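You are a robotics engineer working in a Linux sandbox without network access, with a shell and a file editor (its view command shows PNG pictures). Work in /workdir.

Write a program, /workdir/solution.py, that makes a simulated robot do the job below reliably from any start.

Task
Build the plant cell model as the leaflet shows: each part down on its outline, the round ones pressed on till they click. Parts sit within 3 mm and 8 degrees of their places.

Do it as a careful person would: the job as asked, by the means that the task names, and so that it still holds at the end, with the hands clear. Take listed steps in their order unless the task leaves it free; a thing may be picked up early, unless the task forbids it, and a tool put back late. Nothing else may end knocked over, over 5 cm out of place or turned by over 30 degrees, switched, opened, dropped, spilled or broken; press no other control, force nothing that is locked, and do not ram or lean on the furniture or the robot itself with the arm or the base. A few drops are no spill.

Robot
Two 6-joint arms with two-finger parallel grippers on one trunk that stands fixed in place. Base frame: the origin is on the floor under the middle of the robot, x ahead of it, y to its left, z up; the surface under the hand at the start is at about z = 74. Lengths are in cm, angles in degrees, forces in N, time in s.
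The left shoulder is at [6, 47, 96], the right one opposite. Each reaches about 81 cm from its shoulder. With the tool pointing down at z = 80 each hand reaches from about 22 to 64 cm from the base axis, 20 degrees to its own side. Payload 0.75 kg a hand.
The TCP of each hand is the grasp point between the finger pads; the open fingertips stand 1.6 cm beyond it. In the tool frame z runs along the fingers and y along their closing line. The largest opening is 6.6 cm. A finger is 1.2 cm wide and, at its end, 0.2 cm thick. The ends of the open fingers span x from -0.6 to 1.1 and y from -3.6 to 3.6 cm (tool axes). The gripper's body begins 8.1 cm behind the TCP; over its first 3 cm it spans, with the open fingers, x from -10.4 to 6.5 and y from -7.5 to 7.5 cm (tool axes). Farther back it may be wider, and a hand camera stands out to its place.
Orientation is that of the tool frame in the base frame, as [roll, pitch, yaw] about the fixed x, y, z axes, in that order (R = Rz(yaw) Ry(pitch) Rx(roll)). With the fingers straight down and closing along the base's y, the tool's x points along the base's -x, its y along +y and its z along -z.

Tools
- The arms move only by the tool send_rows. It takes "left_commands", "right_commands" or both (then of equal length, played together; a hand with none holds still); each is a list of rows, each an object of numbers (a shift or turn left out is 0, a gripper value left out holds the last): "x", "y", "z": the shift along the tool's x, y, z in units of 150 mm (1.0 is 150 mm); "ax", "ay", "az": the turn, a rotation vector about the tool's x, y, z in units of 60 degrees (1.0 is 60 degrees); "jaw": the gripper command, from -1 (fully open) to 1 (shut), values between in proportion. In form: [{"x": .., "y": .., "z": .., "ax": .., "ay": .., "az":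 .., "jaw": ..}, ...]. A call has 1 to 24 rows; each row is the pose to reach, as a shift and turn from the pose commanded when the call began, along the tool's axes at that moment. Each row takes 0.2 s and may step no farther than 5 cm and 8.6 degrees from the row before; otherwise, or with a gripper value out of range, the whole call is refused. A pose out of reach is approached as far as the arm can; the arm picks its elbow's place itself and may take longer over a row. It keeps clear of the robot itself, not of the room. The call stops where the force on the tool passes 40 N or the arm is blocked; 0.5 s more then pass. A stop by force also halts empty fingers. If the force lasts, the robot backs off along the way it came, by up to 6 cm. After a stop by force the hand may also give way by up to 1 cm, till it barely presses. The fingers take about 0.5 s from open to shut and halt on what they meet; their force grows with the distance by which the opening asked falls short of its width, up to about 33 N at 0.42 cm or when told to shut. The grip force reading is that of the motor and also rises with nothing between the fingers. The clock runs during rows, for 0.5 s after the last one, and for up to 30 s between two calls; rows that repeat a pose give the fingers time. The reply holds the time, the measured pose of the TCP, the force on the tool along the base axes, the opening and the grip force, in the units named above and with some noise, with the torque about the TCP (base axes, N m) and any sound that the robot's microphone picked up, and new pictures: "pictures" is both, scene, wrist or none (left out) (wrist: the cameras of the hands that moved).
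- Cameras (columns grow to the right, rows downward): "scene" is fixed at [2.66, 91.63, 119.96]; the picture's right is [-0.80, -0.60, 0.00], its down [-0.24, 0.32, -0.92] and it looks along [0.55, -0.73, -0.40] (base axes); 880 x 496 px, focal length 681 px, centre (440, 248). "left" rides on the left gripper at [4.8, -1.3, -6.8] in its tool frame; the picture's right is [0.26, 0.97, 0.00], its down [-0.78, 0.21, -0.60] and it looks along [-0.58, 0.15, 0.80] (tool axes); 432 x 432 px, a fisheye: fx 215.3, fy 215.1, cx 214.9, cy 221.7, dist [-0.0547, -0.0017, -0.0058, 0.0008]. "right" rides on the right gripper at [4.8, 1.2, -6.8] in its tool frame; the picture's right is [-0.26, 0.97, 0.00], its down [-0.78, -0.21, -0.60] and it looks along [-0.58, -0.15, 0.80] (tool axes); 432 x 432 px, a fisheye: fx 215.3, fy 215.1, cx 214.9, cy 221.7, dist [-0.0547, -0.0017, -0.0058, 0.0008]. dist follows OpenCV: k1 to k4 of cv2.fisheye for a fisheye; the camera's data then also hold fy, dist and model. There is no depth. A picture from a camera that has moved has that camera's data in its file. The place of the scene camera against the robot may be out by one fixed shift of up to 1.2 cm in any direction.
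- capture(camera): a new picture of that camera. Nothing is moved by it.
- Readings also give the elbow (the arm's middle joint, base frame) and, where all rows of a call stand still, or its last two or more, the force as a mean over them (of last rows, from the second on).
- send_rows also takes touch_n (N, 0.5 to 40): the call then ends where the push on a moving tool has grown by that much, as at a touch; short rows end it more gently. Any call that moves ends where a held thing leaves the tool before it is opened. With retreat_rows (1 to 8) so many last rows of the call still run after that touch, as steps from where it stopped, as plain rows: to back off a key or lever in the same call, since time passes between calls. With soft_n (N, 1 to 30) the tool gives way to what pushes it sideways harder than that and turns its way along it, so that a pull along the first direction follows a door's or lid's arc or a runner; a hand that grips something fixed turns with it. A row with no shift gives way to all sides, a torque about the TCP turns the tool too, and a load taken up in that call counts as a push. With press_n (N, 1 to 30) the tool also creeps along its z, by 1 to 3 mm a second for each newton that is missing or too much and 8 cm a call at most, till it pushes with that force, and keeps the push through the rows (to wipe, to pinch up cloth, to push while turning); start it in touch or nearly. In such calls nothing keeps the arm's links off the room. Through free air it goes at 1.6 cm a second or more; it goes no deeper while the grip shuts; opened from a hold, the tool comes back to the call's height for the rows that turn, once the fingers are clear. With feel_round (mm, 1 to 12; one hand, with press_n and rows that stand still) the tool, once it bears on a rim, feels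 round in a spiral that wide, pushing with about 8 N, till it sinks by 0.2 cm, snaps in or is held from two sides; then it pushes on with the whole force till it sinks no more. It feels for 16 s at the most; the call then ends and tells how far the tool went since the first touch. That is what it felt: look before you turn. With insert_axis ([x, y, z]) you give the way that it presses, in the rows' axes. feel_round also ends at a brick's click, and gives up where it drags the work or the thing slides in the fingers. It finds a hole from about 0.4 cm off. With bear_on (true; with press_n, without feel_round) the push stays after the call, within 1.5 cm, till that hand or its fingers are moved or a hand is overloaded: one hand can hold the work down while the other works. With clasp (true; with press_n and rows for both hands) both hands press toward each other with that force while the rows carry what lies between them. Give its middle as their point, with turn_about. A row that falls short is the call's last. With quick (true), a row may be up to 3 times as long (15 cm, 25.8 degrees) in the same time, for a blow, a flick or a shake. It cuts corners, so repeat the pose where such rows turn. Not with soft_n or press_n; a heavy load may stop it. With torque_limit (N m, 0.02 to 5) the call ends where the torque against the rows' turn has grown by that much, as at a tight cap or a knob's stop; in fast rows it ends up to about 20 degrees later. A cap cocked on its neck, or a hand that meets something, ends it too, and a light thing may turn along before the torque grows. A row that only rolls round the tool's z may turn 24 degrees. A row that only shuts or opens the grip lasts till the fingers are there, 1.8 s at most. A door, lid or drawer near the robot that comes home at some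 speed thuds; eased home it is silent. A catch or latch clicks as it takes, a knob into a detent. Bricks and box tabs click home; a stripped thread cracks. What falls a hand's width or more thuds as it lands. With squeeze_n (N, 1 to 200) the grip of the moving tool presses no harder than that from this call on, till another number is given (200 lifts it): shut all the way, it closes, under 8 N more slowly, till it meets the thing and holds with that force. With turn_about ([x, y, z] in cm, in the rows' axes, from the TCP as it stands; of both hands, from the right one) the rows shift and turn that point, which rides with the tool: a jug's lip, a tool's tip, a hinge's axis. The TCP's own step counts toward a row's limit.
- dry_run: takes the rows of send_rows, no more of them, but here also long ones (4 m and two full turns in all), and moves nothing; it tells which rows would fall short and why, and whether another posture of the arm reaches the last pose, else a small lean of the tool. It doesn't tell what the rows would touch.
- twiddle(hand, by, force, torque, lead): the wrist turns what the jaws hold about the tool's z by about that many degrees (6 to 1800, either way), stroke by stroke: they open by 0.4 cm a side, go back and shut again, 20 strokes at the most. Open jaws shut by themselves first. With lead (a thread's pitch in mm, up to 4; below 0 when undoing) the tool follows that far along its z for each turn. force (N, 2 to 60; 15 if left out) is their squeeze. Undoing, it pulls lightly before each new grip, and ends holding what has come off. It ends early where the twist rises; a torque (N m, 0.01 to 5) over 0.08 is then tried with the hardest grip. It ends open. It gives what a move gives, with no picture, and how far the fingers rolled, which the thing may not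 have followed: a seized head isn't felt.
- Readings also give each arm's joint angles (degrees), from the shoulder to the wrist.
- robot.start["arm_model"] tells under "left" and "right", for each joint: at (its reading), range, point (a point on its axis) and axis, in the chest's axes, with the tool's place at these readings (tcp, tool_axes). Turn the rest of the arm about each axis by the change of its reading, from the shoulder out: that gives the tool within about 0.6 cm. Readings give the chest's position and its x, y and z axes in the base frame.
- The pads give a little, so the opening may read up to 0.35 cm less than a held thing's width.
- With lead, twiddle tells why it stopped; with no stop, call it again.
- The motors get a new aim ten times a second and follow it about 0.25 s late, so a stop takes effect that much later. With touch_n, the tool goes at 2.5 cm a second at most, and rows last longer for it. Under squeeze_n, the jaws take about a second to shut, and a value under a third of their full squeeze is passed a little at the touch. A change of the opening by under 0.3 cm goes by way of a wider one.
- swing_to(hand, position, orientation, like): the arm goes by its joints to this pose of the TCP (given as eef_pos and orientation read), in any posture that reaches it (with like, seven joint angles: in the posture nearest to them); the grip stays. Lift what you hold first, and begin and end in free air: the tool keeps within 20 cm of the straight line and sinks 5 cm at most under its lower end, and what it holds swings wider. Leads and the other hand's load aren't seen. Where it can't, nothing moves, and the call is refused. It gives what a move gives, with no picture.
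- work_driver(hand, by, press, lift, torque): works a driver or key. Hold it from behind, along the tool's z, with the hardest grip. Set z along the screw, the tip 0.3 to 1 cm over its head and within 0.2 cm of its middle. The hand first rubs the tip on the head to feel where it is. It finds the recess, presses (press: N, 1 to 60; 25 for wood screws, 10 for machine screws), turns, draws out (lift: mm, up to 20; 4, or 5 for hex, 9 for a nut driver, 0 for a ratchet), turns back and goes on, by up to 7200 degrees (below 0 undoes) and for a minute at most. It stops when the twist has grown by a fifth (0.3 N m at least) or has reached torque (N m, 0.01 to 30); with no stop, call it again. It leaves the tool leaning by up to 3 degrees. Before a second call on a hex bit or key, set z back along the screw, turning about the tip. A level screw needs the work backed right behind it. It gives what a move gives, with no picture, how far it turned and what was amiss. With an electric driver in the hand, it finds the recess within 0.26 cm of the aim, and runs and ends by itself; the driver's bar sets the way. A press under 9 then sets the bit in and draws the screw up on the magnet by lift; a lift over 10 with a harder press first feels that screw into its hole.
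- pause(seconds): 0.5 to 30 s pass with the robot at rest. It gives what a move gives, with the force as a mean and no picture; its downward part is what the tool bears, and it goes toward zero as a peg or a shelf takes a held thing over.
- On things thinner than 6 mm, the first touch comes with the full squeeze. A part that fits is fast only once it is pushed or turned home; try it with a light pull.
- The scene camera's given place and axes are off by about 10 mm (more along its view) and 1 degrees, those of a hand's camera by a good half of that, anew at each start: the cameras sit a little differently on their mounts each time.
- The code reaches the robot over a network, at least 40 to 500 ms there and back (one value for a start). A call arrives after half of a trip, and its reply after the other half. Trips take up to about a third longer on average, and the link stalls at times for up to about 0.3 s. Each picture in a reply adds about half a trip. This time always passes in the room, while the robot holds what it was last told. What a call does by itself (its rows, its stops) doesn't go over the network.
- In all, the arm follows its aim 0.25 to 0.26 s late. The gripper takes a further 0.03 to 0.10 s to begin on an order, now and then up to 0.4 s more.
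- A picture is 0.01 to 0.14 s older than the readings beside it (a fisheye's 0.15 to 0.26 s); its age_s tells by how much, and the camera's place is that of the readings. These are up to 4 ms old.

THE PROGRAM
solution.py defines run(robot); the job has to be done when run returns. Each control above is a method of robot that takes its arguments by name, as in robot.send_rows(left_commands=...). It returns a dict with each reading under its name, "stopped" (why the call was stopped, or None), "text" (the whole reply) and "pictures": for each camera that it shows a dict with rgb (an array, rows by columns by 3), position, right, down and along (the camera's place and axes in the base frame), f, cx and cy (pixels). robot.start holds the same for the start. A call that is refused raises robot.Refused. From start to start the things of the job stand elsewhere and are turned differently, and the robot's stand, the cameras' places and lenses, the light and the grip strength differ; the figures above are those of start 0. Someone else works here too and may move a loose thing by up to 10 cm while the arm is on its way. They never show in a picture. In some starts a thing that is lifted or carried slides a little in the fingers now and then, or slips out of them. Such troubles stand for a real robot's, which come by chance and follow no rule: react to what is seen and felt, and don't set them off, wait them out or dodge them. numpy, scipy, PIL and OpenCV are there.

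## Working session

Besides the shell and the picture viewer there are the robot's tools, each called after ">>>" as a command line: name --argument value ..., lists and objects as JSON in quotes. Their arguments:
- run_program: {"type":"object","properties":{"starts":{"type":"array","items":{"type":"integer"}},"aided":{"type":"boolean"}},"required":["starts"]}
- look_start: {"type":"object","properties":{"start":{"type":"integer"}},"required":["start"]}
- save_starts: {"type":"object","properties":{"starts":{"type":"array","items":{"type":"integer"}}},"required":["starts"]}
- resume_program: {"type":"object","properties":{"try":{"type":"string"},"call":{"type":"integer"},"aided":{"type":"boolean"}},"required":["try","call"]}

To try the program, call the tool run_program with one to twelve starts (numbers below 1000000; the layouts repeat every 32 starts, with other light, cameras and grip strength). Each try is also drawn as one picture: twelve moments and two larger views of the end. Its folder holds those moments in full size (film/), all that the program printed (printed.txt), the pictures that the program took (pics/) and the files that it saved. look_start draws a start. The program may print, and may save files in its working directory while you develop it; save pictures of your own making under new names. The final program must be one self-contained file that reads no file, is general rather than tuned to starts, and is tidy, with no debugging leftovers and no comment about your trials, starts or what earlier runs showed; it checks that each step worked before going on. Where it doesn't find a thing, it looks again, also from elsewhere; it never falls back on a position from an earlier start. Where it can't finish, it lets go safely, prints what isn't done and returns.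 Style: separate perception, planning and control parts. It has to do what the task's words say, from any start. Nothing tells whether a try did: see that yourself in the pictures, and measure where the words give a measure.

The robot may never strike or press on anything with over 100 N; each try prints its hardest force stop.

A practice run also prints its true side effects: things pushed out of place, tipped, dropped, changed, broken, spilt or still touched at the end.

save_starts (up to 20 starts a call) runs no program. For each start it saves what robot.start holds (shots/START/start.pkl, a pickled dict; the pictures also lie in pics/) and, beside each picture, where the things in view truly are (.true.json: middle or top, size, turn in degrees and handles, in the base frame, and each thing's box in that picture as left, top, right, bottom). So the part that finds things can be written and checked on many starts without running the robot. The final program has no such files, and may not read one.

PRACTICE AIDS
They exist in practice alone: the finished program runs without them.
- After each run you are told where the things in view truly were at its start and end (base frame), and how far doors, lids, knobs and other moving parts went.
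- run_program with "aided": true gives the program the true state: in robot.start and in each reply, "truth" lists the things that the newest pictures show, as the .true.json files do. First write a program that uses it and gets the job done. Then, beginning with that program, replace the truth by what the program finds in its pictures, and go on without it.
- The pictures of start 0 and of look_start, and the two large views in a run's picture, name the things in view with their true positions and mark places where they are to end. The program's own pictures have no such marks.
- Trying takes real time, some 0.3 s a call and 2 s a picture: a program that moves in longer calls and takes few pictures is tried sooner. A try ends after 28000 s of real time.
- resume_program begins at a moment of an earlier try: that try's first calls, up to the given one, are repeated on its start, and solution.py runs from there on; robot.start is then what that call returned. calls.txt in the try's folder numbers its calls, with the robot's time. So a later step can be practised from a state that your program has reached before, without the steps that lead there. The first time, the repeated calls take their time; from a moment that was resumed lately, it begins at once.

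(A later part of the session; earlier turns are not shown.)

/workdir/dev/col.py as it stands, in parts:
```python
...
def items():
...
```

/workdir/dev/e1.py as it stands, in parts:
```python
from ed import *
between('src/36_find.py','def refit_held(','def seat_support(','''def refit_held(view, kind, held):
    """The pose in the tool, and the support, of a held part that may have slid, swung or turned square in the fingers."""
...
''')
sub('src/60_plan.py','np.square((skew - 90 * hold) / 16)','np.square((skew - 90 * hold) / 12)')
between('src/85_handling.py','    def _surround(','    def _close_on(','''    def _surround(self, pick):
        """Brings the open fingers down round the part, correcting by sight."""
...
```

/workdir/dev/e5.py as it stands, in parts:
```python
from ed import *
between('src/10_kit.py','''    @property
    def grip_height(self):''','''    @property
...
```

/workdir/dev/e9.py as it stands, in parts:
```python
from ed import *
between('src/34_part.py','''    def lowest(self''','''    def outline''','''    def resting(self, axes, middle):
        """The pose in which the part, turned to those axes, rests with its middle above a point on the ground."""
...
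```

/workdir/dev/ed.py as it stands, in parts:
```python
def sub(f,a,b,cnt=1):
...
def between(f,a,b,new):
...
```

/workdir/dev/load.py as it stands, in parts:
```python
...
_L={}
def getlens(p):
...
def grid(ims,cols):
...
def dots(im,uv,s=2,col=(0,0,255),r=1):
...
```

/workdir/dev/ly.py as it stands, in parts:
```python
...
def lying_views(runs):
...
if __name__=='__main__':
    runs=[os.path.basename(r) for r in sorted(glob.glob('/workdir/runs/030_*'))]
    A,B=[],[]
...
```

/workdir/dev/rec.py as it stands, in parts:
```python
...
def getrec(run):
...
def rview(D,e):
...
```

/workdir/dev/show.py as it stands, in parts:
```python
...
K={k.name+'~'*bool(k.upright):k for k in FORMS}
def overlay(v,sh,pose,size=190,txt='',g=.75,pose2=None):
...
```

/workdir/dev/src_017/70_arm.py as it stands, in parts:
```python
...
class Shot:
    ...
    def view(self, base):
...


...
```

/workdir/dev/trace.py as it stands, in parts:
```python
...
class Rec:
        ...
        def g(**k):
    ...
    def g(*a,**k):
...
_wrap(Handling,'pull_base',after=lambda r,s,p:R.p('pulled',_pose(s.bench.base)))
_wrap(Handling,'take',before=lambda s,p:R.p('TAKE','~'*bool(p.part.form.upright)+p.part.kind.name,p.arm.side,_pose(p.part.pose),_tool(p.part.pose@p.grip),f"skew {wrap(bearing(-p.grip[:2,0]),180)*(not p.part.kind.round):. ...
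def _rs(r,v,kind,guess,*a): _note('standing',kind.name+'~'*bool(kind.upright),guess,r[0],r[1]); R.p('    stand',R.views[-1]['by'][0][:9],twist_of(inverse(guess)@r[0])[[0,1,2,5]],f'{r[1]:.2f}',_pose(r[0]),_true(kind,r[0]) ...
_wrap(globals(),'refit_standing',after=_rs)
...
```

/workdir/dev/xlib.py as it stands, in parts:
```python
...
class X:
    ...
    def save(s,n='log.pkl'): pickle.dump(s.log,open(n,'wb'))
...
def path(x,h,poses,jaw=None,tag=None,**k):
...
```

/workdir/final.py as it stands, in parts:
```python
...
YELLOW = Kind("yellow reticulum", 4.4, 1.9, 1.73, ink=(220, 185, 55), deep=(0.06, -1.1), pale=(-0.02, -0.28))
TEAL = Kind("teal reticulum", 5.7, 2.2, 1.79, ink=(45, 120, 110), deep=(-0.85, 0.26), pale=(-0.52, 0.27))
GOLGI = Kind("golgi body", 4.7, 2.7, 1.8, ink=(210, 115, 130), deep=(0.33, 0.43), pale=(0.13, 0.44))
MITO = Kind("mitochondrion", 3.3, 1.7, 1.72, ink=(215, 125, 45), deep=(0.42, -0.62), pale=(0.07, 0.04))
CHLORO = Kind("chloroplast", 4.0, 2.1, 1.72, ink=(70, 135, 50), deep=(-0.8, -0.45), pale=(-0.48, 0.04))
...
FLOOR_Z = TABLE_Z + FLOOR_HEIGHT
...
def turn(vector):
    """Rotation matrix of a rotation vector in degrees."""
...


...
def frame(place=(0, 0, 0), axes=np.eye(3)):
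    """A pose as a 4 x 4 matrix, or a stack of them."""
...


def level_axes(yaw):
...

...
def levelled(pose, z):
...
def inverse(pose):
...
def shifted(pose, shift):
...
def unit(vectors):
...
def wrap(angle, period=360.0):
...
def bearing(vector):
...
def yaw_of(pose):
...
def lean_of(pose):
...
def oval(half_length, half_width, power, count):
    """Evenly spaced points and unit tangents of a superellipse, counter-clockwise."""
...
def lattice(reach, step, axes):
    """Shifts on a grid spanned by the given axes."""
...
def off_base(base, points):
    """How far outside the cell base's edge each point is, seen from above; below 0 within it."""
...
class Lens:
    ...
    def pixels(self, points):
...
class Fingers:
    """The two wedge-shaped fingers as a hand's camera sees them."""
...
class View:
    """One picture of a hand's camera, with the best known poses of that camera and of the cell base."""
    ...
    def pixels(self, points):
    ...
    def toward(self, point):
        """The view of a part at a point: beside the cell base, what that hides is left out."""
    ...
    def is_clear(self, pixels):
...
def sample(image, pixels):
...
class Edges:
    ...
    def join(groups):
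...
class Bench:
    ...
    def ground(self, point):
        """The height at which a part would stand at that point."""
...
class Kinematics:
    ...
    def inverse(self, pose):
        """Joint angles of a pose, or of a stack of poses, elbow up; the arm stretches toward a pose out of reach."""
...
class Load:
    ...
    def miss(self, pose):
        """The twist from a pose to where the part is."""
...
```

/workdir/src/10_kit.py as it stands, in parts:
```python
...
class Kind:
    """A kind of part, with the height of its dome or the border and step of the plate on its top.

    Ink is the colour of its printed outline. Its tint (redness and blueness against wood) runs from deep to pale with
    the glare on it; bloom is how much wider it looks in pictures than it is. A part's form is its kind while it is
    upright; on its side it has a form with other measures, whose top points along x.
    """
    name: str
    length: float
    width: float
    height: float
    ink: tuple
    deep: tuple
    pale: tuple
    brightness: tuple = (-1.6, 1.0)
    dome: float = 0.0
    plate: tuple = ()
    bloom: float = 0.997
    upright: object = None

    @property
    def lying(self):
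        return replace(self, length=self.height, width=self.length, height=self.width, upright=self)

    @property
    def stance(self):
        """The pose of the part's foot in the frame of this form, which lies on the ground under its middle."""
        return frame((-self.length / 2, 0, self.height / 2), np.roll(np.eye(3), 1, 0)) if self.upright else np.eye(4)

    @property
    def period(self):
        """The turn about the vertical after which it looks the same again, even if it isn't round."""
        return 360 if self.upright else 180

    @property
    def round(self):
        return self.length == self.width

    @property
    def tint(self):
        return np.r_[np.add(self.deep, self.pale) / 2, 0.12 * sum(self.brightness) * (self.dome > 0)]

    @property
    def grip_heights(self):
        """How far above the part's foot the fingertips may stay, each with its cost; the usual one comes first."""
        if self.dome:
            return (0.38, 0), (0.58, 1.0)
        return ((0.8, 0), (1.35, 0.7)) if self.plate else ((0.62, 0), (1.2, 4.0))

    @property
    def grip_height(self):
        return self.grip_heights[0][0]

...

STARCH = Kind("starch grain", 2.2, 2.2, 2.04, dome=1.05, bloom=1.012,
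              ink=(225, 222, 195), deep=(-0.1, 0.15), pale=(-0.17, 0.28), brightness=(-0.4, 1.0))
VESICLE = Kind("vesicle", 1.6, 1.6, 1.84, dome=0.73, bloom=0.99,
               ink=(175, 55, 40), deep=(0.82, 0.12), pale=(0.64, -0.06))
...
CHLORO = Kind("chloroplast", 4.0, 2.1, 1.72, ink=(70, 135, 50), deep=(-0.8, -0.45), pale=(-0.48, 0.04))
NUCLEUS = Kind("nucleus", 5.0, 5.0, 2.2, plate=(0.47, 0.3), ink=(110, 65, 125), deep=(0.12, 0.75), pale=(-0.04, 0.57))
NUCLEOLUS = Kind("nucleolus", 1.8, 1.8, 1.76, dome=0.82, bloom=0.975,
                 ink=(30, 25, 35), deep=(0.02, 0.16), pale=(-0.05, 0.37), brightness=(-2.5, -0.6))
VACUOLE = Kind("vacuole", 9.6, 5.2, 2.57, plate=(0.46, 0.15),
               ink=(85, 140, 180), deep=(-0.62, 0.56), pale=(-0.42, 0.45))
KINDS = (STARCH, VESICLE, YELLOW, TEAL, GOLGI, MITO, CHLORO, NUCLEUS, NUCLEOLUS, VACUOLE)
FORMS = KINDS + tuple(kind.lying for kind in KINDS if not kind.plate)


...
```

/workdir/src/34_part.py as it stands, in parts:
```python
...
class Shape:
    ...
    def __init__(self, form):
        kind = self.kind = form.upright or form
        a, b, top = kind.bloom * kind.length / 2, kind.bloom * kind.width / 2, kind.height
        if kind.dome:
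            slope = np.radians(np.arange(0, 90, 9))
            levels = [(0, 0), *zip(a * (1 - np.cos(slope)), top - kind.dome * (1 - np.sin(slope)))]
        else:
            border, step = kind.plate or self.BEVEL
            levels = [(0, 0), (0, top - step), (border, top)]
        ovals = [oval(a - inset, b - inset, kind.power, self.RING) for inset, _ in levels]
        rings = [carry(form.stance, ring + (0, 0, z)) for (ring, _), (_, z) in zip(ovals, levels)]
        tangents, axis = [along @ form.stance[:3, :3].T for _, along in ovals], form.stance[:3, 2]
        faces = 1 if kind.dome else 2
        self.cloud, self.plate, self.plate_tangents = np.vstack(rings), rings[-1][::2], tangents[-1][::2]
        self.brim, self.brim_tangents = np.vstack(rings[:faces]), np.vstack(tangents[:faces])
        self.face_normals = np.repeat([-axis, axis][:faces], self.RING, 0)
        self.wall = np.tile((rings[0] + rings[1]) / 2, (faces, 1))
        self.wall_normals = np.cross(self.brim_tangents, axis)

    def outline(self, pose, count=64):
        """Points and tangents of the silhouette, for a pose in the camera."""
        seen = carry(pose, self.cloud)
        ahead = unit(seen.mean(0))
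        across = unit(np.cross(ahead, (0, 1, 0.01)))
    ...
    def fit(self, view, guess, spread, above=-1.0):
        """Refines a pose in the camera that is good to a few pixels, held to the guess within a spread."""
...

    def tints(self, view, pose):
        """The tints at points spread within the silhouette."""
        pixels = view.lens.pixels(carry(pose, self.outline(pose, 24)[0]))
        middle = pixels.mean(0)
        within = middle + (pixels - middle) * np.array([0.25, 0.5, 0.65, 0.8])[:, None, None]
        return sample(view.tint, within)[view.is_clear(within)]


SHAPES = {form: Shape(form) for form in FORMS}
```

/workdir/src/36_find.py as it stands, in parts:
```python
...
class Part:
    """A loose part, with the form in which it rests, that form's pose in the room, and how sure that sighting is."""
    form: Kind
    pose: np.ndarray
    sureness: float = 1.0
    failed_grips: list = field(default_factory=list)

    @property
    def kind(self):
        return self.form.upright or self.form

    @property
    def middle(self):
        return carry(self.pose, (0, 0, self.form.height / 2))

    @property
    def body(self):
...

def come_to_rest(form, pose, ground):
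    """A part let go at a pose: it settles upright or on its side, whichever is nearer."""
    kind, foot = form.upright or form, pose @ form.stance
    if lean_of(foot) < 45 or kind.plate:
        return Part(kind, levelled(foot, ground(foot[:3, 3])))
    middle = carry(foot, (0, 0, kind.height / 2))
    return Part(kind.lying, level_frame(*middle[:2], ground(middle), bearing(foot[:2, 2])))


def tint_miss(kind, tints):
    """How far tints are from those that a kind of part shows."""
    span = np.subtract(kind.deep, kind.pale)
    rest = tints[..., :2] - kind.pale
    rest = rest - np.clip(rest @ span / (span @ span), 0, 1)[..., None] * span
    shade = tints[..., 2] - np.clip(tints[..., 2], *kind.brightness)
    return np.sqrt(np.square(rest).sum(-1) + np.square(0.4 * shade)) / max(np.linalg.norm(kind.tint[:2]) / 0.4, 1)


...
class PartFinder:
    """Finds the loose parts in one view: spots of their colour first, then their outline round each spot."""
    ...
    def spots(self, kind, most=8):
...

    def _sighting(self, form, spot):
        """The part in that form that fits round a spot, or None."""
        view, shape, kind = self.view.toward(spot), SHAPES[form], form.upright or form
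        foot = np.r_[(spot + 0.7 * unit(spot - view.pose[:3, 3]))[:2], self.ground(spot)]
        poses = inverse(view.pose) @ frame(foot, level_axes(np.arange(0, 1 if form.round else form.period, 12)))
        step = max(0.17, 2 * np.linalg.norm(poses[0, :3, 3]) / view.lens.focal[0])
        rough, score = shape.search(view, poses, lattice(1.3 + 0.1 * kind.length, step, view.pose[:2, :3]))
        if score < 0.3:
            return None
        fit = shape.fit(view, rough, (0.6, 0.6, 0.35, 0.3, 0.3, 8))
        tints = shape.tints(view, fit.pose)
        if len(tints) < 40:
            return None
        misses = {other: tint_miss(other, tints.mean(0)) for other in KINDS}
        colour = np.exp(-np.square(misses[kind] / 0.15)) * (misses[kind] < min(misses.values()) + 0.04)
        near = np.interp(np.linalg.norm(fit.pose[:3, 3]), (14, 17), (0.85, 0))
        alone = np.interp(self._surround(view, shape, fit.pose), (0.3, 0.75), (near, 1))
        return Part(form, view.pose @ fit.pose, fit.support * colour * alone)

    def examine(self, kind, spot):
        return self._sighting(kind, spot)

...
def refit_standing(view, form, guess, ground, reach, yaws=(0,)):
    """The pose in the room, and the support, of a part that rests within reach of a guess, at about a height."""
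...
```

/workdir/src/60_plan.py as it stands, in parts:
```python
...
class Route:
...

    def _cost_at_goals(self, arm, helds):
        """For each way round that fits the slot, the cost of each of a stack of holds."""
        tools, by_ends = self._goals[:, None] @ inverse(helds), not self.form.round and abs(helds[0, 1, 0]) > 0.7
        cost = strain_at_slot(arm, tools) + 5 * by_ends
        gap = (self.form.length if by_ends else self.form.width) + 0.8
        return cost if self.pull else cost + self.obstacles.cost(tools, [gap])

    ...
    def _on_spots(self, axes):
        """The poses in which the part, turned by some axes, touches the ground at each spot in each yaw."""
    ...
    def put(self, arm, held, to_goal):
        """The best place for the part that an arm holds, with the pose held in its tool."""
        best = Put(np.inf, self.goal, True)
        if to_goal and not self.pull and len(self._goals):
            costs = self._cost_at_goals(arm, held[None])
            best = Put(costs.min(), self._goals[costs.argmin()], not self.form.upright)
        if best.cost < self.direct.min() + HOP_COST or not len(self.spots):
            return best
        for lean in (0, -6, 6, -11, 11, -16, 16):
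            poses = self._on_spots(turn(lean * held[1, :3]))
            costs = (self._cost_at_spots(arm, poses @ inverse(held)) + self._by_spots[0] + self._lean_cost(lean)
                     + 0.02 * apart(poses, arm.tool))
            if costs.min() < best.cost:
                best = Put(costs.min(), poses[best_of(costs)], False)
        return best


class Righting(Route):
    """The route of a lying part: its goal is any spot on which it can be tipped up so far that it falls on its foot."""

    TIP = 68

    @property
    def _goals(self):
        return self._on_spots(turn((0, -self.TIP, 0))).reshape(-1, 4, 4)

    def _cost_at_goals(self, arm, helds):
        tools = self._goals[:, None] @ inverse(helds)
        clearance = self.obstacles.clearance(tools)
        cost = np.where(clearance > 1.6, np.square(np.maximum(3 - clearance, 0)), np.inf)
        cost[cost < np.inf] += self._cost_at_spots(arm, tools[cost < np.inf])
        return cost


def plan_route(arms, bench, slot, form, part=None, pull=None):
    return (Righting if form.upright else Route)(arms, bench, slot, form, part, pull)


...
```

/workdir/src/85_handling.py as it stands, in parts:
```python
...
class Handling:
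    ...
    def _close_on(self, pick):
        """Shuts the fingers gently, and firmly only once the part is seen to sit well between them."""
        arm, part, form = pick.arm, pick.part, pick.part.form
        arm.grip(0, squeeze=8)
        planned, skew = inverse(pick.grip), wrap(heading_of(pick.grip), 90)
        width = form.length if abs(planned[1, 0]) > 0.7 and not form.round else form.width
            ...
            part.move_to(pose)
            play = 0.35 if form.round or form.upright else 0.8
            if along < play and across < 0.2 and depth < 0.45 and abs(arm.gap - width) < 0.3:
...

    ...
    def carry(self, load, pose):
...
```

View /workdir/v/a.png

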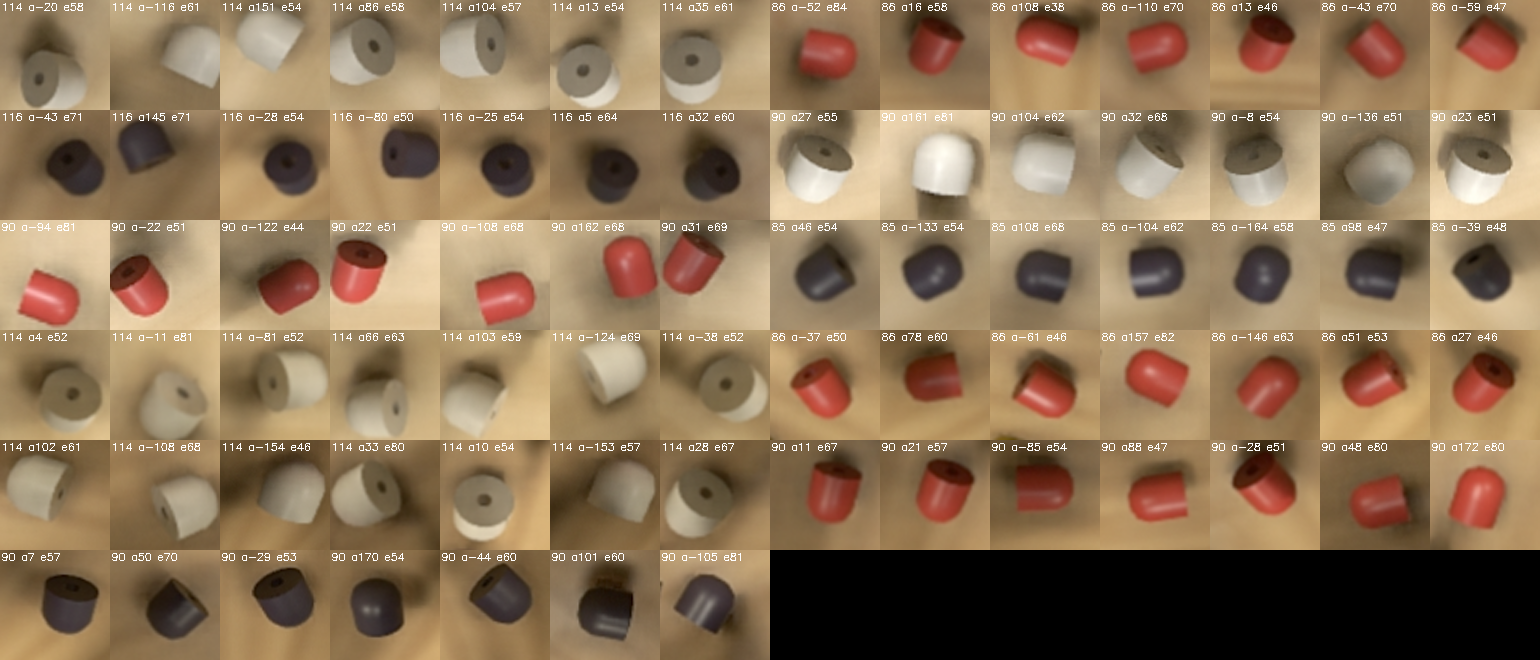

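View /workdir/v/b.png

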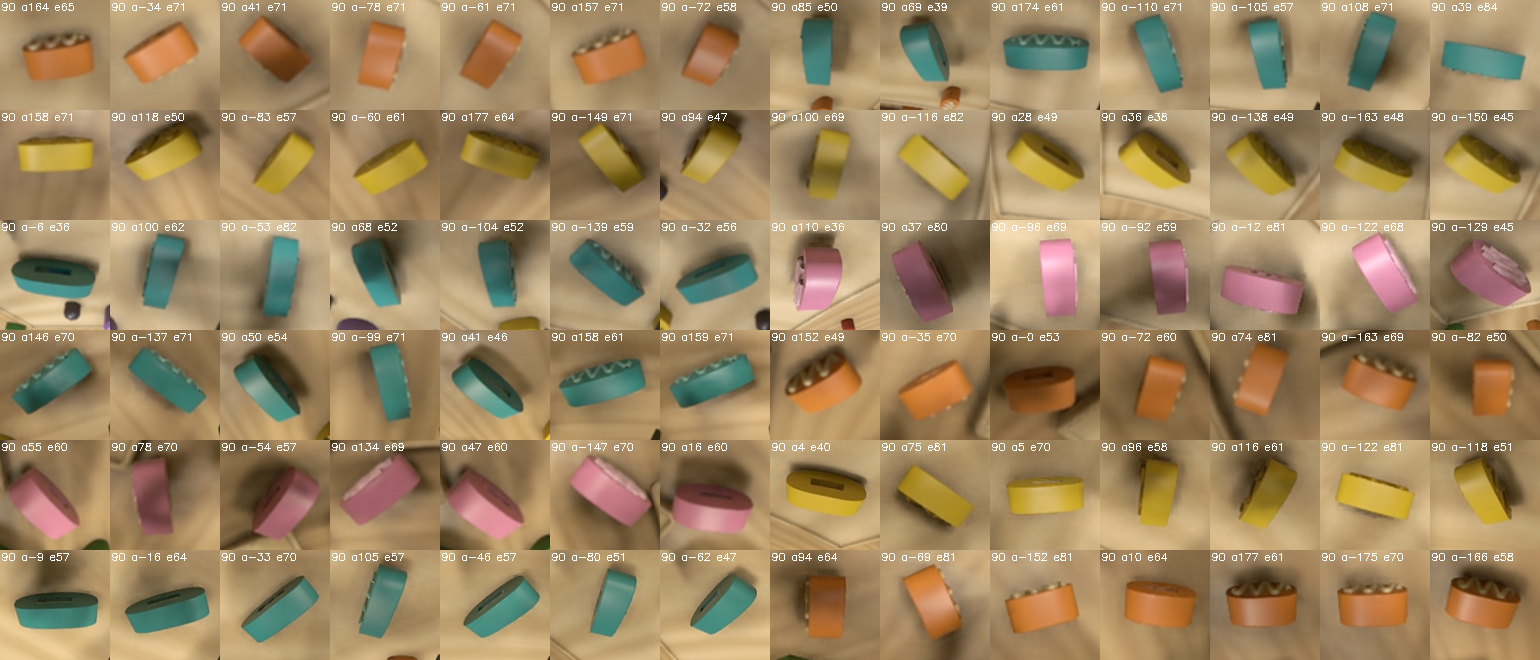

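```bash
cd /workdir/dev; python3 - <<'E'
from ed import *
f='src/10_kit.py'
between(f,'''    Ink is the colour''','''    @property
    def round''','''    Ink is the colour of its printed outline. Its tint (redness and blueness against wood) runs from deep to pale with
    the glare on it; bloom is how much wider it looks in pictures than it is. It can topple over by some angles; it
    then has another form, which is described like a kind.
    """
    name: str
    length: float
    width: float
    height: float
    ink: tuple
    deep: tuple
    pale: tuple
    brightness: tuple = (-1.6, 1.0)
    dome: float = 0.0
    plate: tuple = ()
    bloom: float = 0.997
    topples: tuple = (90, 180)
    tipped: int = 0
    upright: object = None

    @property
    def kind(self):
        return self.upright or self

    @property
    def forms(self):
        """The ways in which such a part can rest: upright, or tipped over toward x with its length along y."""
        return [self] + [replace(self, length=self.width if angle == 180 else self.height, width=self.length,
                                 height=self.height if angle == 180 else self.width, tipped=angle, upright=self)
                         for angle in self.topples]

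    @property
    def stance(self):
        """The pose of the part's foot in this form's frame, which lies on the ground under its middle."""
        axes = turn((0, self.tipped, 0)) @ level_axes(90 * bool(self.tipped))
        return frame((0, 0, self.height / 2) - axes[:, 2] * self.kind.height / 2, axes)

    @property
    def period(self):
        """The turn about the vertical after which it counts as the same again."""
        return 360 if self.tipped else 180

''')
sub(f,'dome=1.05, bloom=1.012,','dome=1.05, bloom=1.012, topples=(90, 115),')
sub(f,'dome=0.73, bloom=0.99,','dome=0.73, bloom=0.99, topples=(90,),')
sub(f,'dome=0.82, bloom=0.975,','dome=0.82, bloom=0.975, topples=(90, 115),')
sub(f,'plate=(0.47, 0.3), ink=','plate=(0.47, 0.3), topples=(),\n               ink=')
sub(f,'plate=(0.46, 0.15),','plate=(0.46, 0.15), topples=(),')
sub(f,'FORMS = KINDS + tuple(kind.lying for kind in KINDS if not kind.plate)\n','')
f='src/34_part.py'
sub(f,'kind = self.kind = form.upright or form','kind = self.kind = form.kind')
sub(f,'for form in FORMS}','for kind in KINDS for form in kind.forms}')
f='src/36_find.py'
sub(f,'return self.form.upright or self.form','return self.form.kind')
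between(f,'def come_to_rest','def tint_miss','''def come_to_rest(form, pose, ground):
    """A part let go at a pose; it settles in the nearest of its forms."""
    foot = pose @ form.stance
    form = min(form.kind.forms, key=lambda other: abs(other.tipped - lean_of(foot)))
    pose = foot @ inverse(form.stance)
    return Part(form, levelled(pose, ground(pose[:3, 3])))


''')
sub(f,'SHAPES[form], form.upright or form','SHAPES[form], form.kind')
f='src/60_plan.py'
between(f,'class Righting','    def _cost_at_goals(self, arm, helds):\n        tools = self','''class Righting(Route):
    """The route of a toppled part, whose goals are all spots on which it can be tipped back.

    It is tipped so far that it falls onto its foot when let go, or from upside down onto its side.
    """

    TIPS = {90: 68, 115: 84, 180: 68}

    @property
    def _goals(self):
        return self._on_spots(turn((0, -self.TIPS[self.form.tipped], 0))).reshape(-1, 4, 4)

''')
sub(f,'Righting if form.upright else','Righting if form.tipped else')
sub(f,'not self.form.upright)','not self.form.tipped)')
sub('src/85_handling.py','form.round or form.upright','form.round or form.tipped')
E
sed -i "s/^K=.*/K={k.name+(f'~{k.tipped}' if k.tipped else ''):k for k in SHAPES}; K.update({k.name+'~':k for k in SHAPES if k.tipped==90})/" show.py
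sed -i "s/kind.name+'~'\*bool(kind.upright)/kind.name+(f'~{kind.tipped}' if kind.tipped else '')/; s/'~'\*bool(p.part.form.upright)+p.part.kind.name/(f'~{p.part.form.tipped}' if p.part.form.tipped else '')+p.part.kind.name/" trace.py
cat > ly2.py <<'E'
from ly import *
runs=[os.path.basename(r) for r in sorted(glob.glob('/workdir/runs/030_*'))]
ims=[]
for run,D,e,k,pose,t,tr in lying_views(runs):
    if k.dome: continue
    v=rview(D,e); form=k.forms[1]; p=carry(pose,(0,0,.9))
    s=-unit(p-v.pose[:3,3])@pose[:3,0]
    if s>-.4: continue
    P,sup=refit_standing(v,form,pose,pose[2,3]-.2,1.0,np.arange(-20,21,5))
    F=P@form.stance; x,y=np.meshgrid(np.arange(-3.2,3.2,.02),np.arange(-1.6,1.6,.02)); pts=carry(F,np.stack([x,y,0*x],-1))
    im=sample(v.rgb,v.pixels(pts)); im=(np.clip(im/im.mean()*110,0,255)).astype(np.uint8)
    dots(im,(oval(k.length/2,k.width/2,2.55,40)[0][:,:2]+(3.2,1.6))*50,1,(255,255,255),.8)
    for xx in(-1,0,1):
        for yy in(-.5,.5): dots(im,np.array([xx+3.2,yy+1.6])*50,1,(0,0,255),1)
    cv2.putText(im,f"{k.name[:4]} {s:.2f} {sup:.2f}",(1,12),0,.45,(255,255,255),1); ims.append(im)
save('a',grid(ims,5))
E
python3 ly2.py
```

```text
(no output)
```

View /workdir/v/a.png

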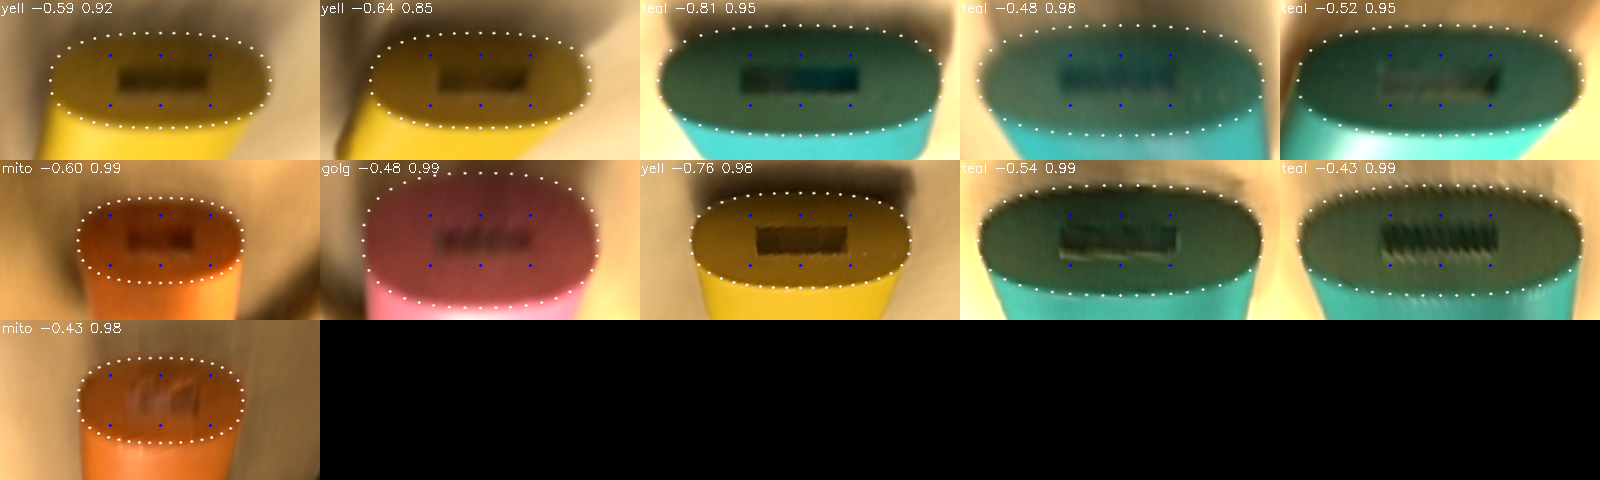

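```bash
cd /workdir/dev; cat > ly3.py <<'E'
from ly import *
# dataset of close views: (run, n, kind name, true tipped, guess pose, view data)
def pack(D,e):
    v=rview(D,e); return dict(rgb=e['rgb'],lens=(D['start']['pictures'][e['h']]['f'],e['h']),pose=v.pose,mount=v.fingers.mount,gap=e['gap'],base=e['base'],pic={k:x for k,x in D['start']['pictures'][e['h']].items() if k!='rgb'})
def unpack(d): return View(d['rgb'],getlens(dict(d['pic'],rgb=d['rgb'])),d['pose'],Fingers(d['mount'],d['gap']),d['base'])
if __name__=='__main__':
    out=[]
    for run in [os.path.basename(os.path.dirname(f)) for f in sorted(glob.glob('/workdir/runs/02[567]_*/rec.pkl'))]:
        D=getrec(run); V=D['views']
        for e,nx in zip(V,V[1:]):
            if e['by'][0]=='take' and nx['by'][0]=='_surround':
                n=[n for n in nx['notes'] if n[0]=='standing'][0]; k=K[n[1]]
                if k.plate or n[4]<.5: continue
                ts=[t for t in e['truth'] or [] if n[1] in t['name'] and np.linalg.norm(np.array(t['centre'][:2])-n[3][:2,3])<3]
                if ts and min(t['tilt'] for t in ts)>10: print('tilted',run,e['n'],k.name,ts[0]['tilt']); continue
                out.append(dict(run=run,n=e['n'],kind=k.name,tip=0,guess=n[3],view=pack(D,e)))
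    pickle.dump(out,open('up.pkl','wb')); print(len(out))
E
python3 ly3.py; cat > ly4.py <<'E'
from ly3 import *
U=pickle.load(open('up.pkl','rb')); ims=[]
def face(v,k,F,z):
    x,y=np.meshgrid(np.arange(-3.2,3.2,.03),np.arange(-1.6,1.6,.03)); pts=carry(F,np.stack([x,y,0*x+z],-1))
    im=sample(v.rgb,v.pixels(pts)); return (np.clip(im/im.mean()*120,0,255)).astype(np.uint8)
for k in (YELLOW,TEAL,GOLGI,MITO,CHLORO):
    for d in [d for d in U if d['kind']==k.name][::3][:7]:
        v=unpack(d['view']); P,sup=refit_standing(v,k,d['guess'],d['guess'][2,3],.5,(-6,0,6)); ims.append(face(v,k,P,k.height-.1))
for run,D,e,k,pose,t,tr in lying_views([os.path.basename(r) for r in sorted(glob.glob('/workdir/runs/030_*'))]):
    v=rview(D,e); form=k.forms[1]; s=-unit(carry(pose,(0,0,.9))-v.pose[:3,3])@pose[:3,0]
    if k.dome or s<.4: continue
    P,sup=refit_standing(v,form,pose,pose[2,3]-.2,1.0,np.arange(-20,21,5)); im=face(v,k,P@form.stance,k.height-.1); cv2.putText(im,f"{s:.2f} {sup:.2f}",(1,12),0,.45,(255,255,255),1); ims.append(im)
save('a',grid(ims,7))
E
python3 ly4.py
```

```text
425
```

View /workdir/v/a.png

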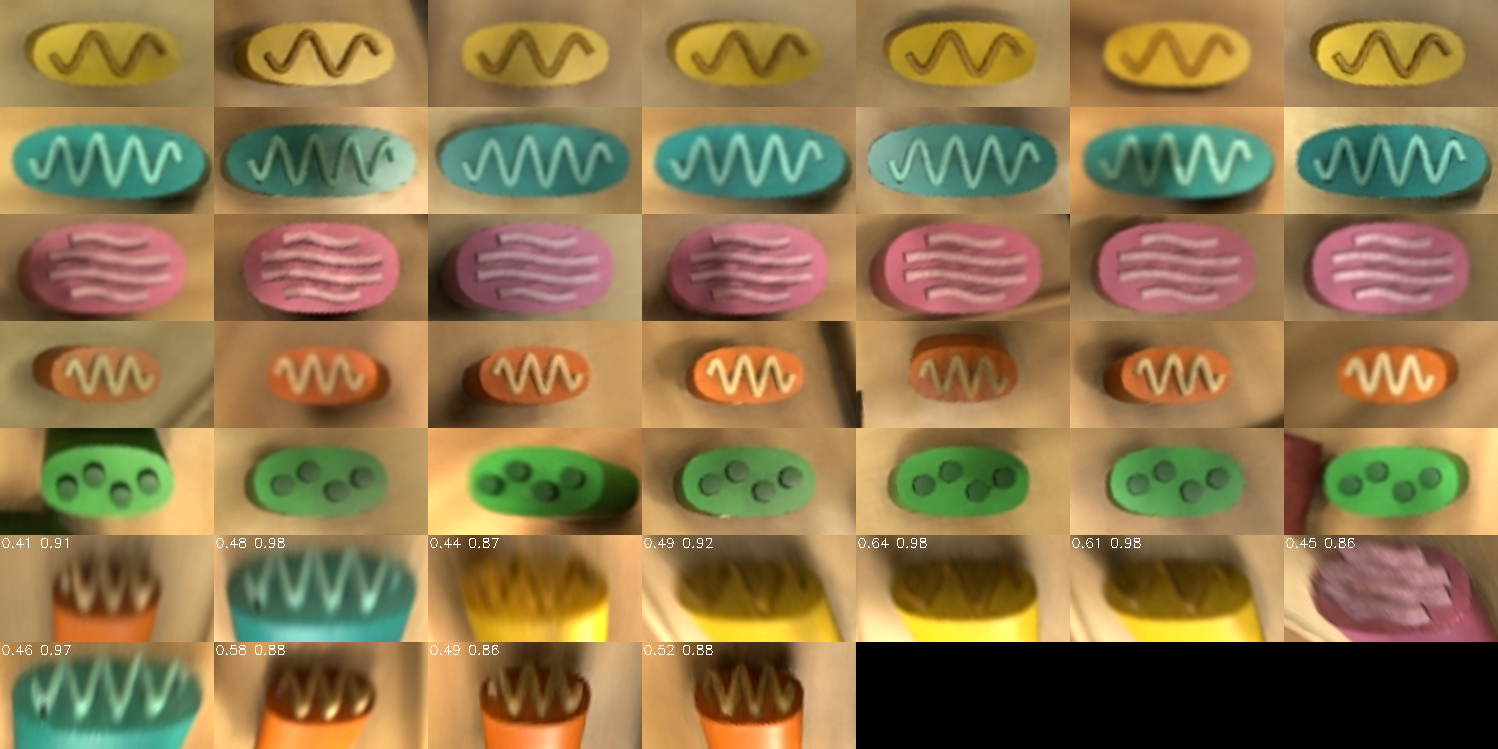

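```bash
cd /workdir/dev; python3 - <<'E'
from ed import *
f='src/34_part.py'
sub(f,'''        self.wall_normals = np.cross(self.brim_tangents, axis)
''','''        self.wall_normals = np.cross(self.brim_tangents, axis)
        sole = lattice(1.0, 0.1, np.diag([a - 0.25, b - 0.2, 0])[:2])
        sole = sole[np.hypot(sole[:, 0] / (a - 0.25), sole[:, 1] / (b - 0.2)) < 1]
        self.sole = carry(form.stance, sole)
        self.socket = (abs(sole[:, 0]) < (0.25 if kind.dome else 0.41 * a)) & (abs(sole[:, 1]) < 0.26)
''')
sub(f,'''    def tints(self''','''    def socket_support(self, view, pose):
        """From -1 to 1: whether a foot that faces the camera shows its dark socket."""
        facing = unit(inverse(pose)[:3, 3] - self.sole.mean(0)) @ self.face_normals[0]
        pixels = view.lens.pixels(carry(pose, self.sole))
        if facing < 0.35 or not view.is_clear(pixels).all():
            return 0.0
        shade = sample(view.log, pixels[None])[0].mean(1)
        slopes = np.c_[pixels, np.ones(len(pixels))]
        shade -= slopes @ np.linalg.lstsq(slopes, shade, rcond=None)[0]
        return -np.corrcoef(shade, self.socket)[0, 1], facing

    def tints(self''')
f='src/36_find.py'
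sub(f,'def _sighting(self, form, spot):','def _sighting(self, form, spot, yaws):')
sub(f,'level_axes(np.arange(0, 1 if form.round else form.period, 12)))','level_axes(yaws[:1] if form.round else yaws))')
sub(f,'return self._sighting(kind, spot)','return self._sighting(kind, spot, np.arange(0, 180, 12))')
E
cat > ly5.py <<'E'
from ly3 import *
from multiprocessing import Pool
def cands(d):
    v=unpack(d['view']); k=K[d['kind']]; g=d['guess']; F=PartFinder(v,lambda p:FLOOR_Z if off_base(v.base,p)<0 else min(max(g[2,3],74),74.6)); spot=np.r_[g[:2,3],g[2,3]+1.0]
    sp=[s for s in F.spots(k) if np.linalg.norm((s-spot)[:2])<2.5]
    if sp: spot=sp[0]
    out=[]
    for form in k.forms:
        for half in range(0,form.period,180):
            p=F._sighting(form,spot,half+np.arange(0,180,12))
            if p:
                vv=v.toward(spot); cp=inverse(v.pose)@p.pose; fit=SHAPES[form].fit(vv,cp,(.01,.01,.01,.1,.1,.1))
                out.append(dict(tip=form.tipped,pose=p.pose,sure=p.sureness,hits=fit.hits,vis=fit.visible,sock=SHAPES[form].socket_support(vv,cp)))
    return dict({a:b for a,b in d.items() if a!='view'},c=out,eye=v.pose[:3,3],spotted=bool(sp))
def toppled(pat):
    L=[]
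    for run,D,e,k,pose,t,tr in lying_views([os.path.basename(r) for r in sorted(glob.glob('/workdir/runs/'+pat))]):
        L.append(dict(run=run,n=e['n'],kind=k.name,tip=min((0,90,115,180),key=lambda a:abs(a-tr['tilt'])),guess=shifted(pose,np.r_[np.clip(np.array(tr['centre'][:2])-pose[:2,3],-3,3)*(abs(tr['tilt']-115)<5)*.8,0]),view=pack(D,e),tool=t))
    return L
if __name__=='__main__':
    t0=time.time(); L=toppled('03[01]_*')+pickle.load(open('up.pkl','rb'))
    pickle.dump(Pool(2).map(cands,L,8),open('cands.pkl','wb')); print(len(L),time.time()-t0)
E
OMP_NUM_THREADS=1 python3 ly5.py; cat > ly6.py <<'E'
from show import *
C=pickle.load(open('cands.pkl','rb'))
for dome in(1,0):
  for name,sel in (('true foot',lambda d,c:d['tip']==c['tip']>0 and (abs(yaw_of(inverse(d['guess'])@c['pose']))<50 or d['tip']!=90)),('lying top',lambda d,c:d['tip']==c['tip']==90 and abs(yaw_of(inverse(d['guess'])@c['pose']))>130),('upright',lambda d,c:d['tip']==0 and c['tip'])):
    X=np.array([c['sock'] for d in C for c in d['c'] if bool(K[d['kind']].dome)==dome and sel(d,c) and c['sock'] and c['sure']>.6])
    print(dome,name,len(X)); 
    if len(X)<45: print('  ',*[f"{a:.2f}@{b:.2f}" for a,b in sorted(X.tolist(),key=lambda x:x[1])])
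    else: print('  ',np.percentile(X[:,0],[50,90,97,99,100]))
E
python3 ly6.py
```

```text
586 92.60993790626526
1 true foot 32
   0.72@0.45 0.65@0.45 0.85@0.46 0.85@0.47 0.85@0.47 0.88@0.47 0.87@0.48 0.90@0.48 0.83@0.49 0.79@0.49 0.38@0.49 0.67@0.50 0.78@0.53 0.89@0.55 0.77@0.55 0.62@0.55 0.85@0.55 0.79@0.55 0.76@0.55 0.67@0.60 0.88@0.61 0.32@0.62 0.90@0.62 0.86@0.64 0.86@0.70 0.78@0.73 0.82@0.77 0.91@0.82 0.80@0.84 0.93@0.84 0.73@0.85 0.93@0.87
1 lying top 0
  
1 upright 35
   0.38@0.39 0.46@0.41 0.16@0.42 0.27@0.44 0.14@0.45 0.32@0.54 -0.20@0.55 0.12@0.56 0.18@0.60 0.27@0.62 0.35@0.63 0.19@0.64 0.12@0.67 0.06@0.67 0.02@0.69 0.08@0.70 -0.01@0.70 0.19@0.71 -0.11@0.79 0.04@0.80 -0.20@0.81 0.12@0.82 -0.04@0.83 0.06@0.84 0.02@0.84 -0.35@0.85 -0.56@0.86 -0.29@0.87 -0.37@0.88 0.14@0.89 0.08@0.89 -0.47@0.90 -0.50@0.90 0.05@0.93 0.19@0.97
0 true foot 10
   -0.52@0.37 0.89@0.40 0.73@0.45 0.81@0.49 0.32@0.49 0.71@0.51 0.87@0.51 0.78@0.56 0.71@0.57 0.89@0.72
0 lying top 9
   0.03@0.37 0.01@0.39 -0.10@0.41 0.02@0.42 0.02@0.44 -0.07@0.47 -0.06@0.53 0.13@0.55 0.13@0.59
0 upright 585
   [0.08 0.27 0.34 0.44 0.47]
```

```bash
cd /workdir/dev; cat > ly7.py <<'E'
from show import *
C=pickle.load(open('cands.pkl','rb'))
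def rank(c,w,prior): return c['sure']+(w*(c['sock'][0]-.5)*min((c['sock'][1]-.3)/.2,1) if c['sock'] else 0)-prior*(c['tip']>0)
def ev(w,prior,verbose=False):
    fp=[];miss=[];way=[];ang=[];n=0
    for d in C:
        if not d['c']: continue
        b=max(d['c'],key=lambda c:rank(c,w,prior)); k=K[d['kind']]
        s=unit(d['eye']-d['guess'][:3,3]); info=f"{d['run'][4:]}:{d['n']} {d['kind'][:5]} {d['tip']} e{np.degrees(np.arcsin(s[2])):.0f} a{wrap(bearing(-s)-yaw_of(d['guess'])):.0f} "+' '.join(f"{c['tip']}/{wrap(yaw_of(c['pose'])-yaw_of(d['guess'])):.0f}:{c['sure']:.2f}"+(f"({c['sock'][0]:.2f})" if c['sock'] else '') for c in d['c'])
        if d['tip']==0:
            if b['tip']: fp.append(info)
        else:
            n+=1
            if b['tip']==0: miss.append(info)
            elif b['tip']!=d['tip']: ang.append(info)
            elif d['tip']==90 and abs(yaw_of(inverse(d['guess'])@b['pose']))>50 and (k.dome or abs(s@d['guess'][:3,0])>.4): way.append(info)
    print(w,prior,'fp',len(fp),'miss',len(miss),'angle',len(ang),'way',len(way),'of',n)
    if verbose:
        for nm,L in(('FP',fp),('MISS',miss),('ANG',ang),('WAY',way)):
            for l in L: print(nm,l)
if __name__=='__main__':
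    for w in(.3,.5,.8):
        for p in(0,.04,.08,.12): ev(w,p)
    ev(.5,.05,True); print('unspotted',sum(not d['spotted'] for d in C if d['tip']),sum(not d['spotted'] for d in C if not d['tip']),'none',sum(not d['c'] for d in C))
E
python3 ly7.py
```

```text
0.3 0 fp 4 miss 2 angle 6 way 6 of 161
0.3 0.04 fp 2 miss 5 angle 5 way 5 of 161
0.3 0.08 fp 2 miss 8 angle 5 way 5 of 161
0.3 0.12 fp 2 miss 11 angle 5 way 4 of 161
0.5 0 fp 3 miss 2 angle 6 way 6 of 161
0.5 0.04 fp 2 miss 5 angle 5 way 5 of 161
0.5 0.08 fp 2 miss 7 angle 5 way 5 of 161
0.5 0.12 fp 1 miss 10 angle 5 way 4 of 161
0.8 0 fp 2 miss 2 angle 6 way 5 of 161
0.8 0.04 fp 1 miss 5 angle 5 way 4 of 161
0.8 0.08 fp 0 miss 7 angle 5 way 4 of 161
0.8 0.12 fp 0 miss 9 angle 5 way 3 of 161
0.5 0.05 fp 2 miss 7 angle 5 way 5 of 161
FP start134:203 teal  0 e50 a-171 0/-4:0.55 90/-91:0.37 90/89:0.38 180/-89:0.88(0.16) 180/91:0.87(0.16)
FP start166:191 teal  0 e49 a-174 0/-5:0.55 90/-91:0.39 90/89:0.49 180/-90:0.85(0.09) 180/90:0.85(0.08)
MISS start1:180 nucle 115 e52 a-75 0/29:0.61 90/112:0.62 90/23:0.61 115/113:0.59 115/-80:0.36(-0.12)
MISS start2:68 starc 90 e69 a32 0/-45:0.53 90/-2:0.57 90/-96:0.53 115/0:0.44(0.09) 115/-90:0.42
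MISS start2:255 teal  90 e39 a-6 0/-97:0.33 90/173:0.18 90/-7:0.18(0.44) 180/172:0.35(0.19) 180/-8:0.34(0.20)
MISS start2:316 golgi 90 e48 a-129 0/92:0.41 90/-6:0.27 90/-176:0.31(0.27) 180/-1:0.43(0.02) 180/179:0.43(0.02)
MISS start4:115 vesic 90 e52 a-37 0/120:0.65 90/179:0.68 90/-1:0.70(0.38)
MISS start4:120 vesic 90 e49 a-61 0/120:0.60 90/146:0.50 90/-0:0.64
MISS start7:275 teal  90 e50 a-62 0/89:0.42 90/176:0.45 90/-3:0.46 180/178:0.41(0.08) 180/-2:0.41(0.08)
ANG start4:61 starc 115 e51 a8 90/-8:0.12(0.20) 90/-14:0.12(0.13)
ANG start4:74 starc 115 e75 a-116 0/1:0.46 90/-0:0.91 90/-1:0.93 115/-6:0.80 115/-7:0.81
ANG start7:59 starc 115 e66 a96 0/-90:0.54 90/-14:0.87 90/-114:0.48 115/-3:0.80 115/-108:0.65
ANG start7:62 starc 115 e67 a-98 0/-90:0.44 90/12:0.77 90/104:0.58 115/-0:0.74 115/104:0.63
ANG start7:64 starc 115 e50 a-146 0/-90:0.38 90/9:0.61 90/85:0.63 115/1:0.60 115/111:0.58
WAY start1:139 vesic 90 e49 a13 0/29:0.64 90/-176:0.82 90/-0:0.71(0.32)
WAY start2:153 nucle 90 e57 a46 0/0:0.52 90/180:0.56 90/-98:0.60 115/74:0.52(0.25) 115/-94:0.58
WAY start4:130 vesic 90 e48 a27 0/121:0.56 90/-178:0.93 90/2:0.80(0.67)
WAY start4:172 teal  90 e49 a41 0/88:0.51 90/-1:0.95(0.32) 90/178:0.96 180/-2:0.54(-0.23) 180/178:0.54(-0.23)
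WAY start7:313 mitoc 90 e66 a10 0/-88:0.50 90/-179:0.87 90/1:0.88(-0.52) 180/-178:0.51(-0.40) 180/2:0.50(-0.40)
unspotted 2 2 none 0
```

```bash
cd /workdir/dev; cat > ly8.py <<'E'
from ly3 import *
C=pickle.load(open('cands.pkl','rb')); ims=[]; Ds={}
for a in sys.argv[1:]:
    r,n=a.split(':'); d=[d for d in C if d['run'][4:]=='start'+r and d['n']==int(n)][0]; k=K[d['kind']]
    D=Ds.get(d['run']) or getrec(d['run']); Ds={d['run']:D}; v=rview(D,D['byn'][int(n)])
    cs=[c for c in d['c'] if c['tip']==d['tip']]; c=min(cs,key=lambda c:abs(yaw_of(inverse(d['guess'])@c['pose'])))
    f=[f for f in k.forms if f.tipped==c['tip']][0]
    ims.append(overlay(v,SHAPES[f],inverse(v.pose)@c['pose'],210,f"{a} {c['sure']:.2f} {c['hits']}/{c['vis']} z{c['pose'][2,3]:.1f}"))
save('a',grid(ims,7))
E
python3 ly8.py 1:180 1:139 2:68 2:255 2:316 2:153 4:115 4:120 4:130 4:61 4:74 7:275 7:64 134:203
```

```text
Traceback (most recent call last):
  File "/workdir/dev/ly8.py", line 6, in <module>
    cs=[c for c in d['c'] if c['tip']==d['tip']]; c=min(cs,key=lambda c:abs(yaw_of(inverse(d['guess'])@c['pose'])))
                                                    ~~~^^^^^^^^^^^^^^^^^^^^^^^^^^^^^^^^^^^^^^^^^^^^^^^^^^^^^^^^^^^^
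ValueError: min() iterable argument is empty
```

View /workdir/v/a.png

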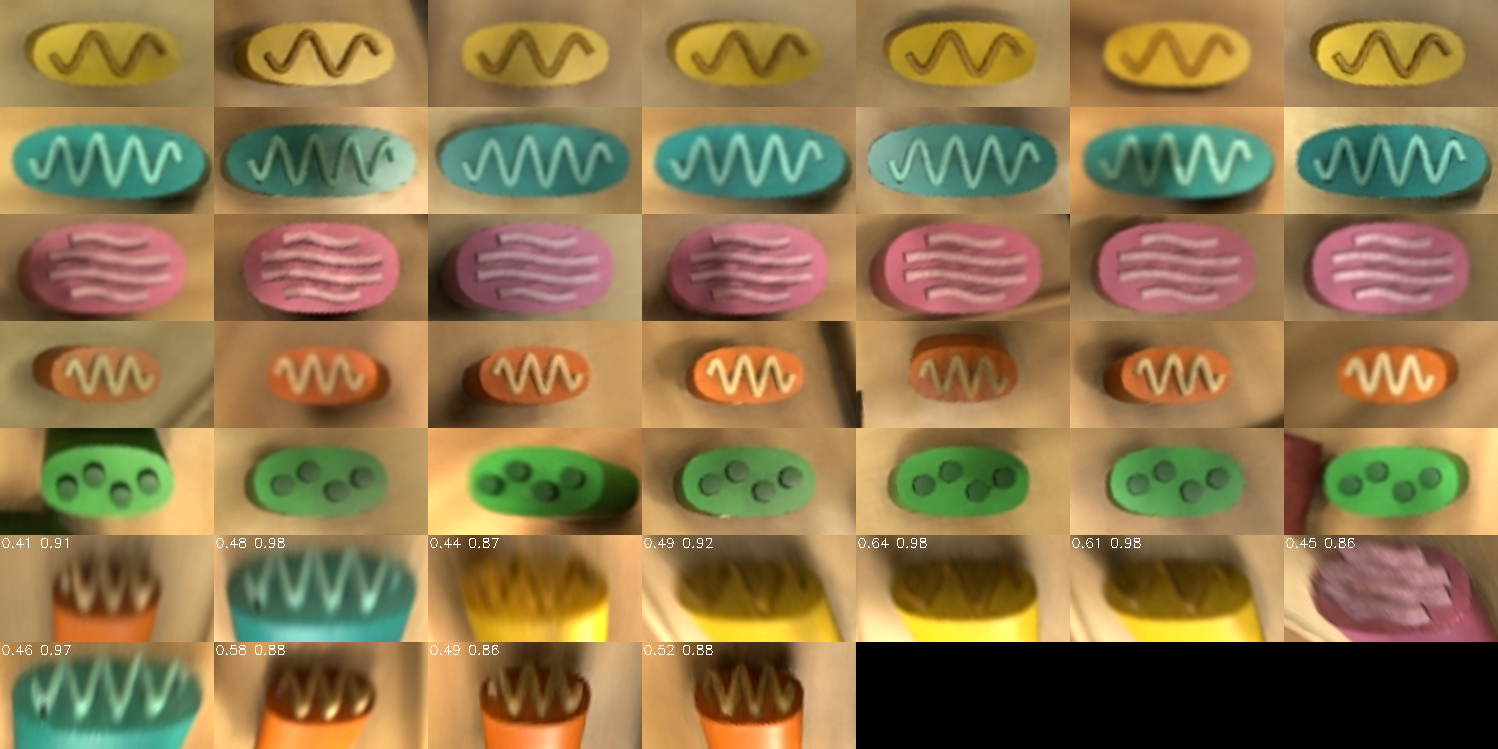

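```bash
cd /workdir/dev; python3 ly8.py 1:180 1:139 2:68 2:255 2:316 2:153 4:115 4:120 4:130 4:74 7:275 7:64 134:203 166:191
```

```text
(no output)
```

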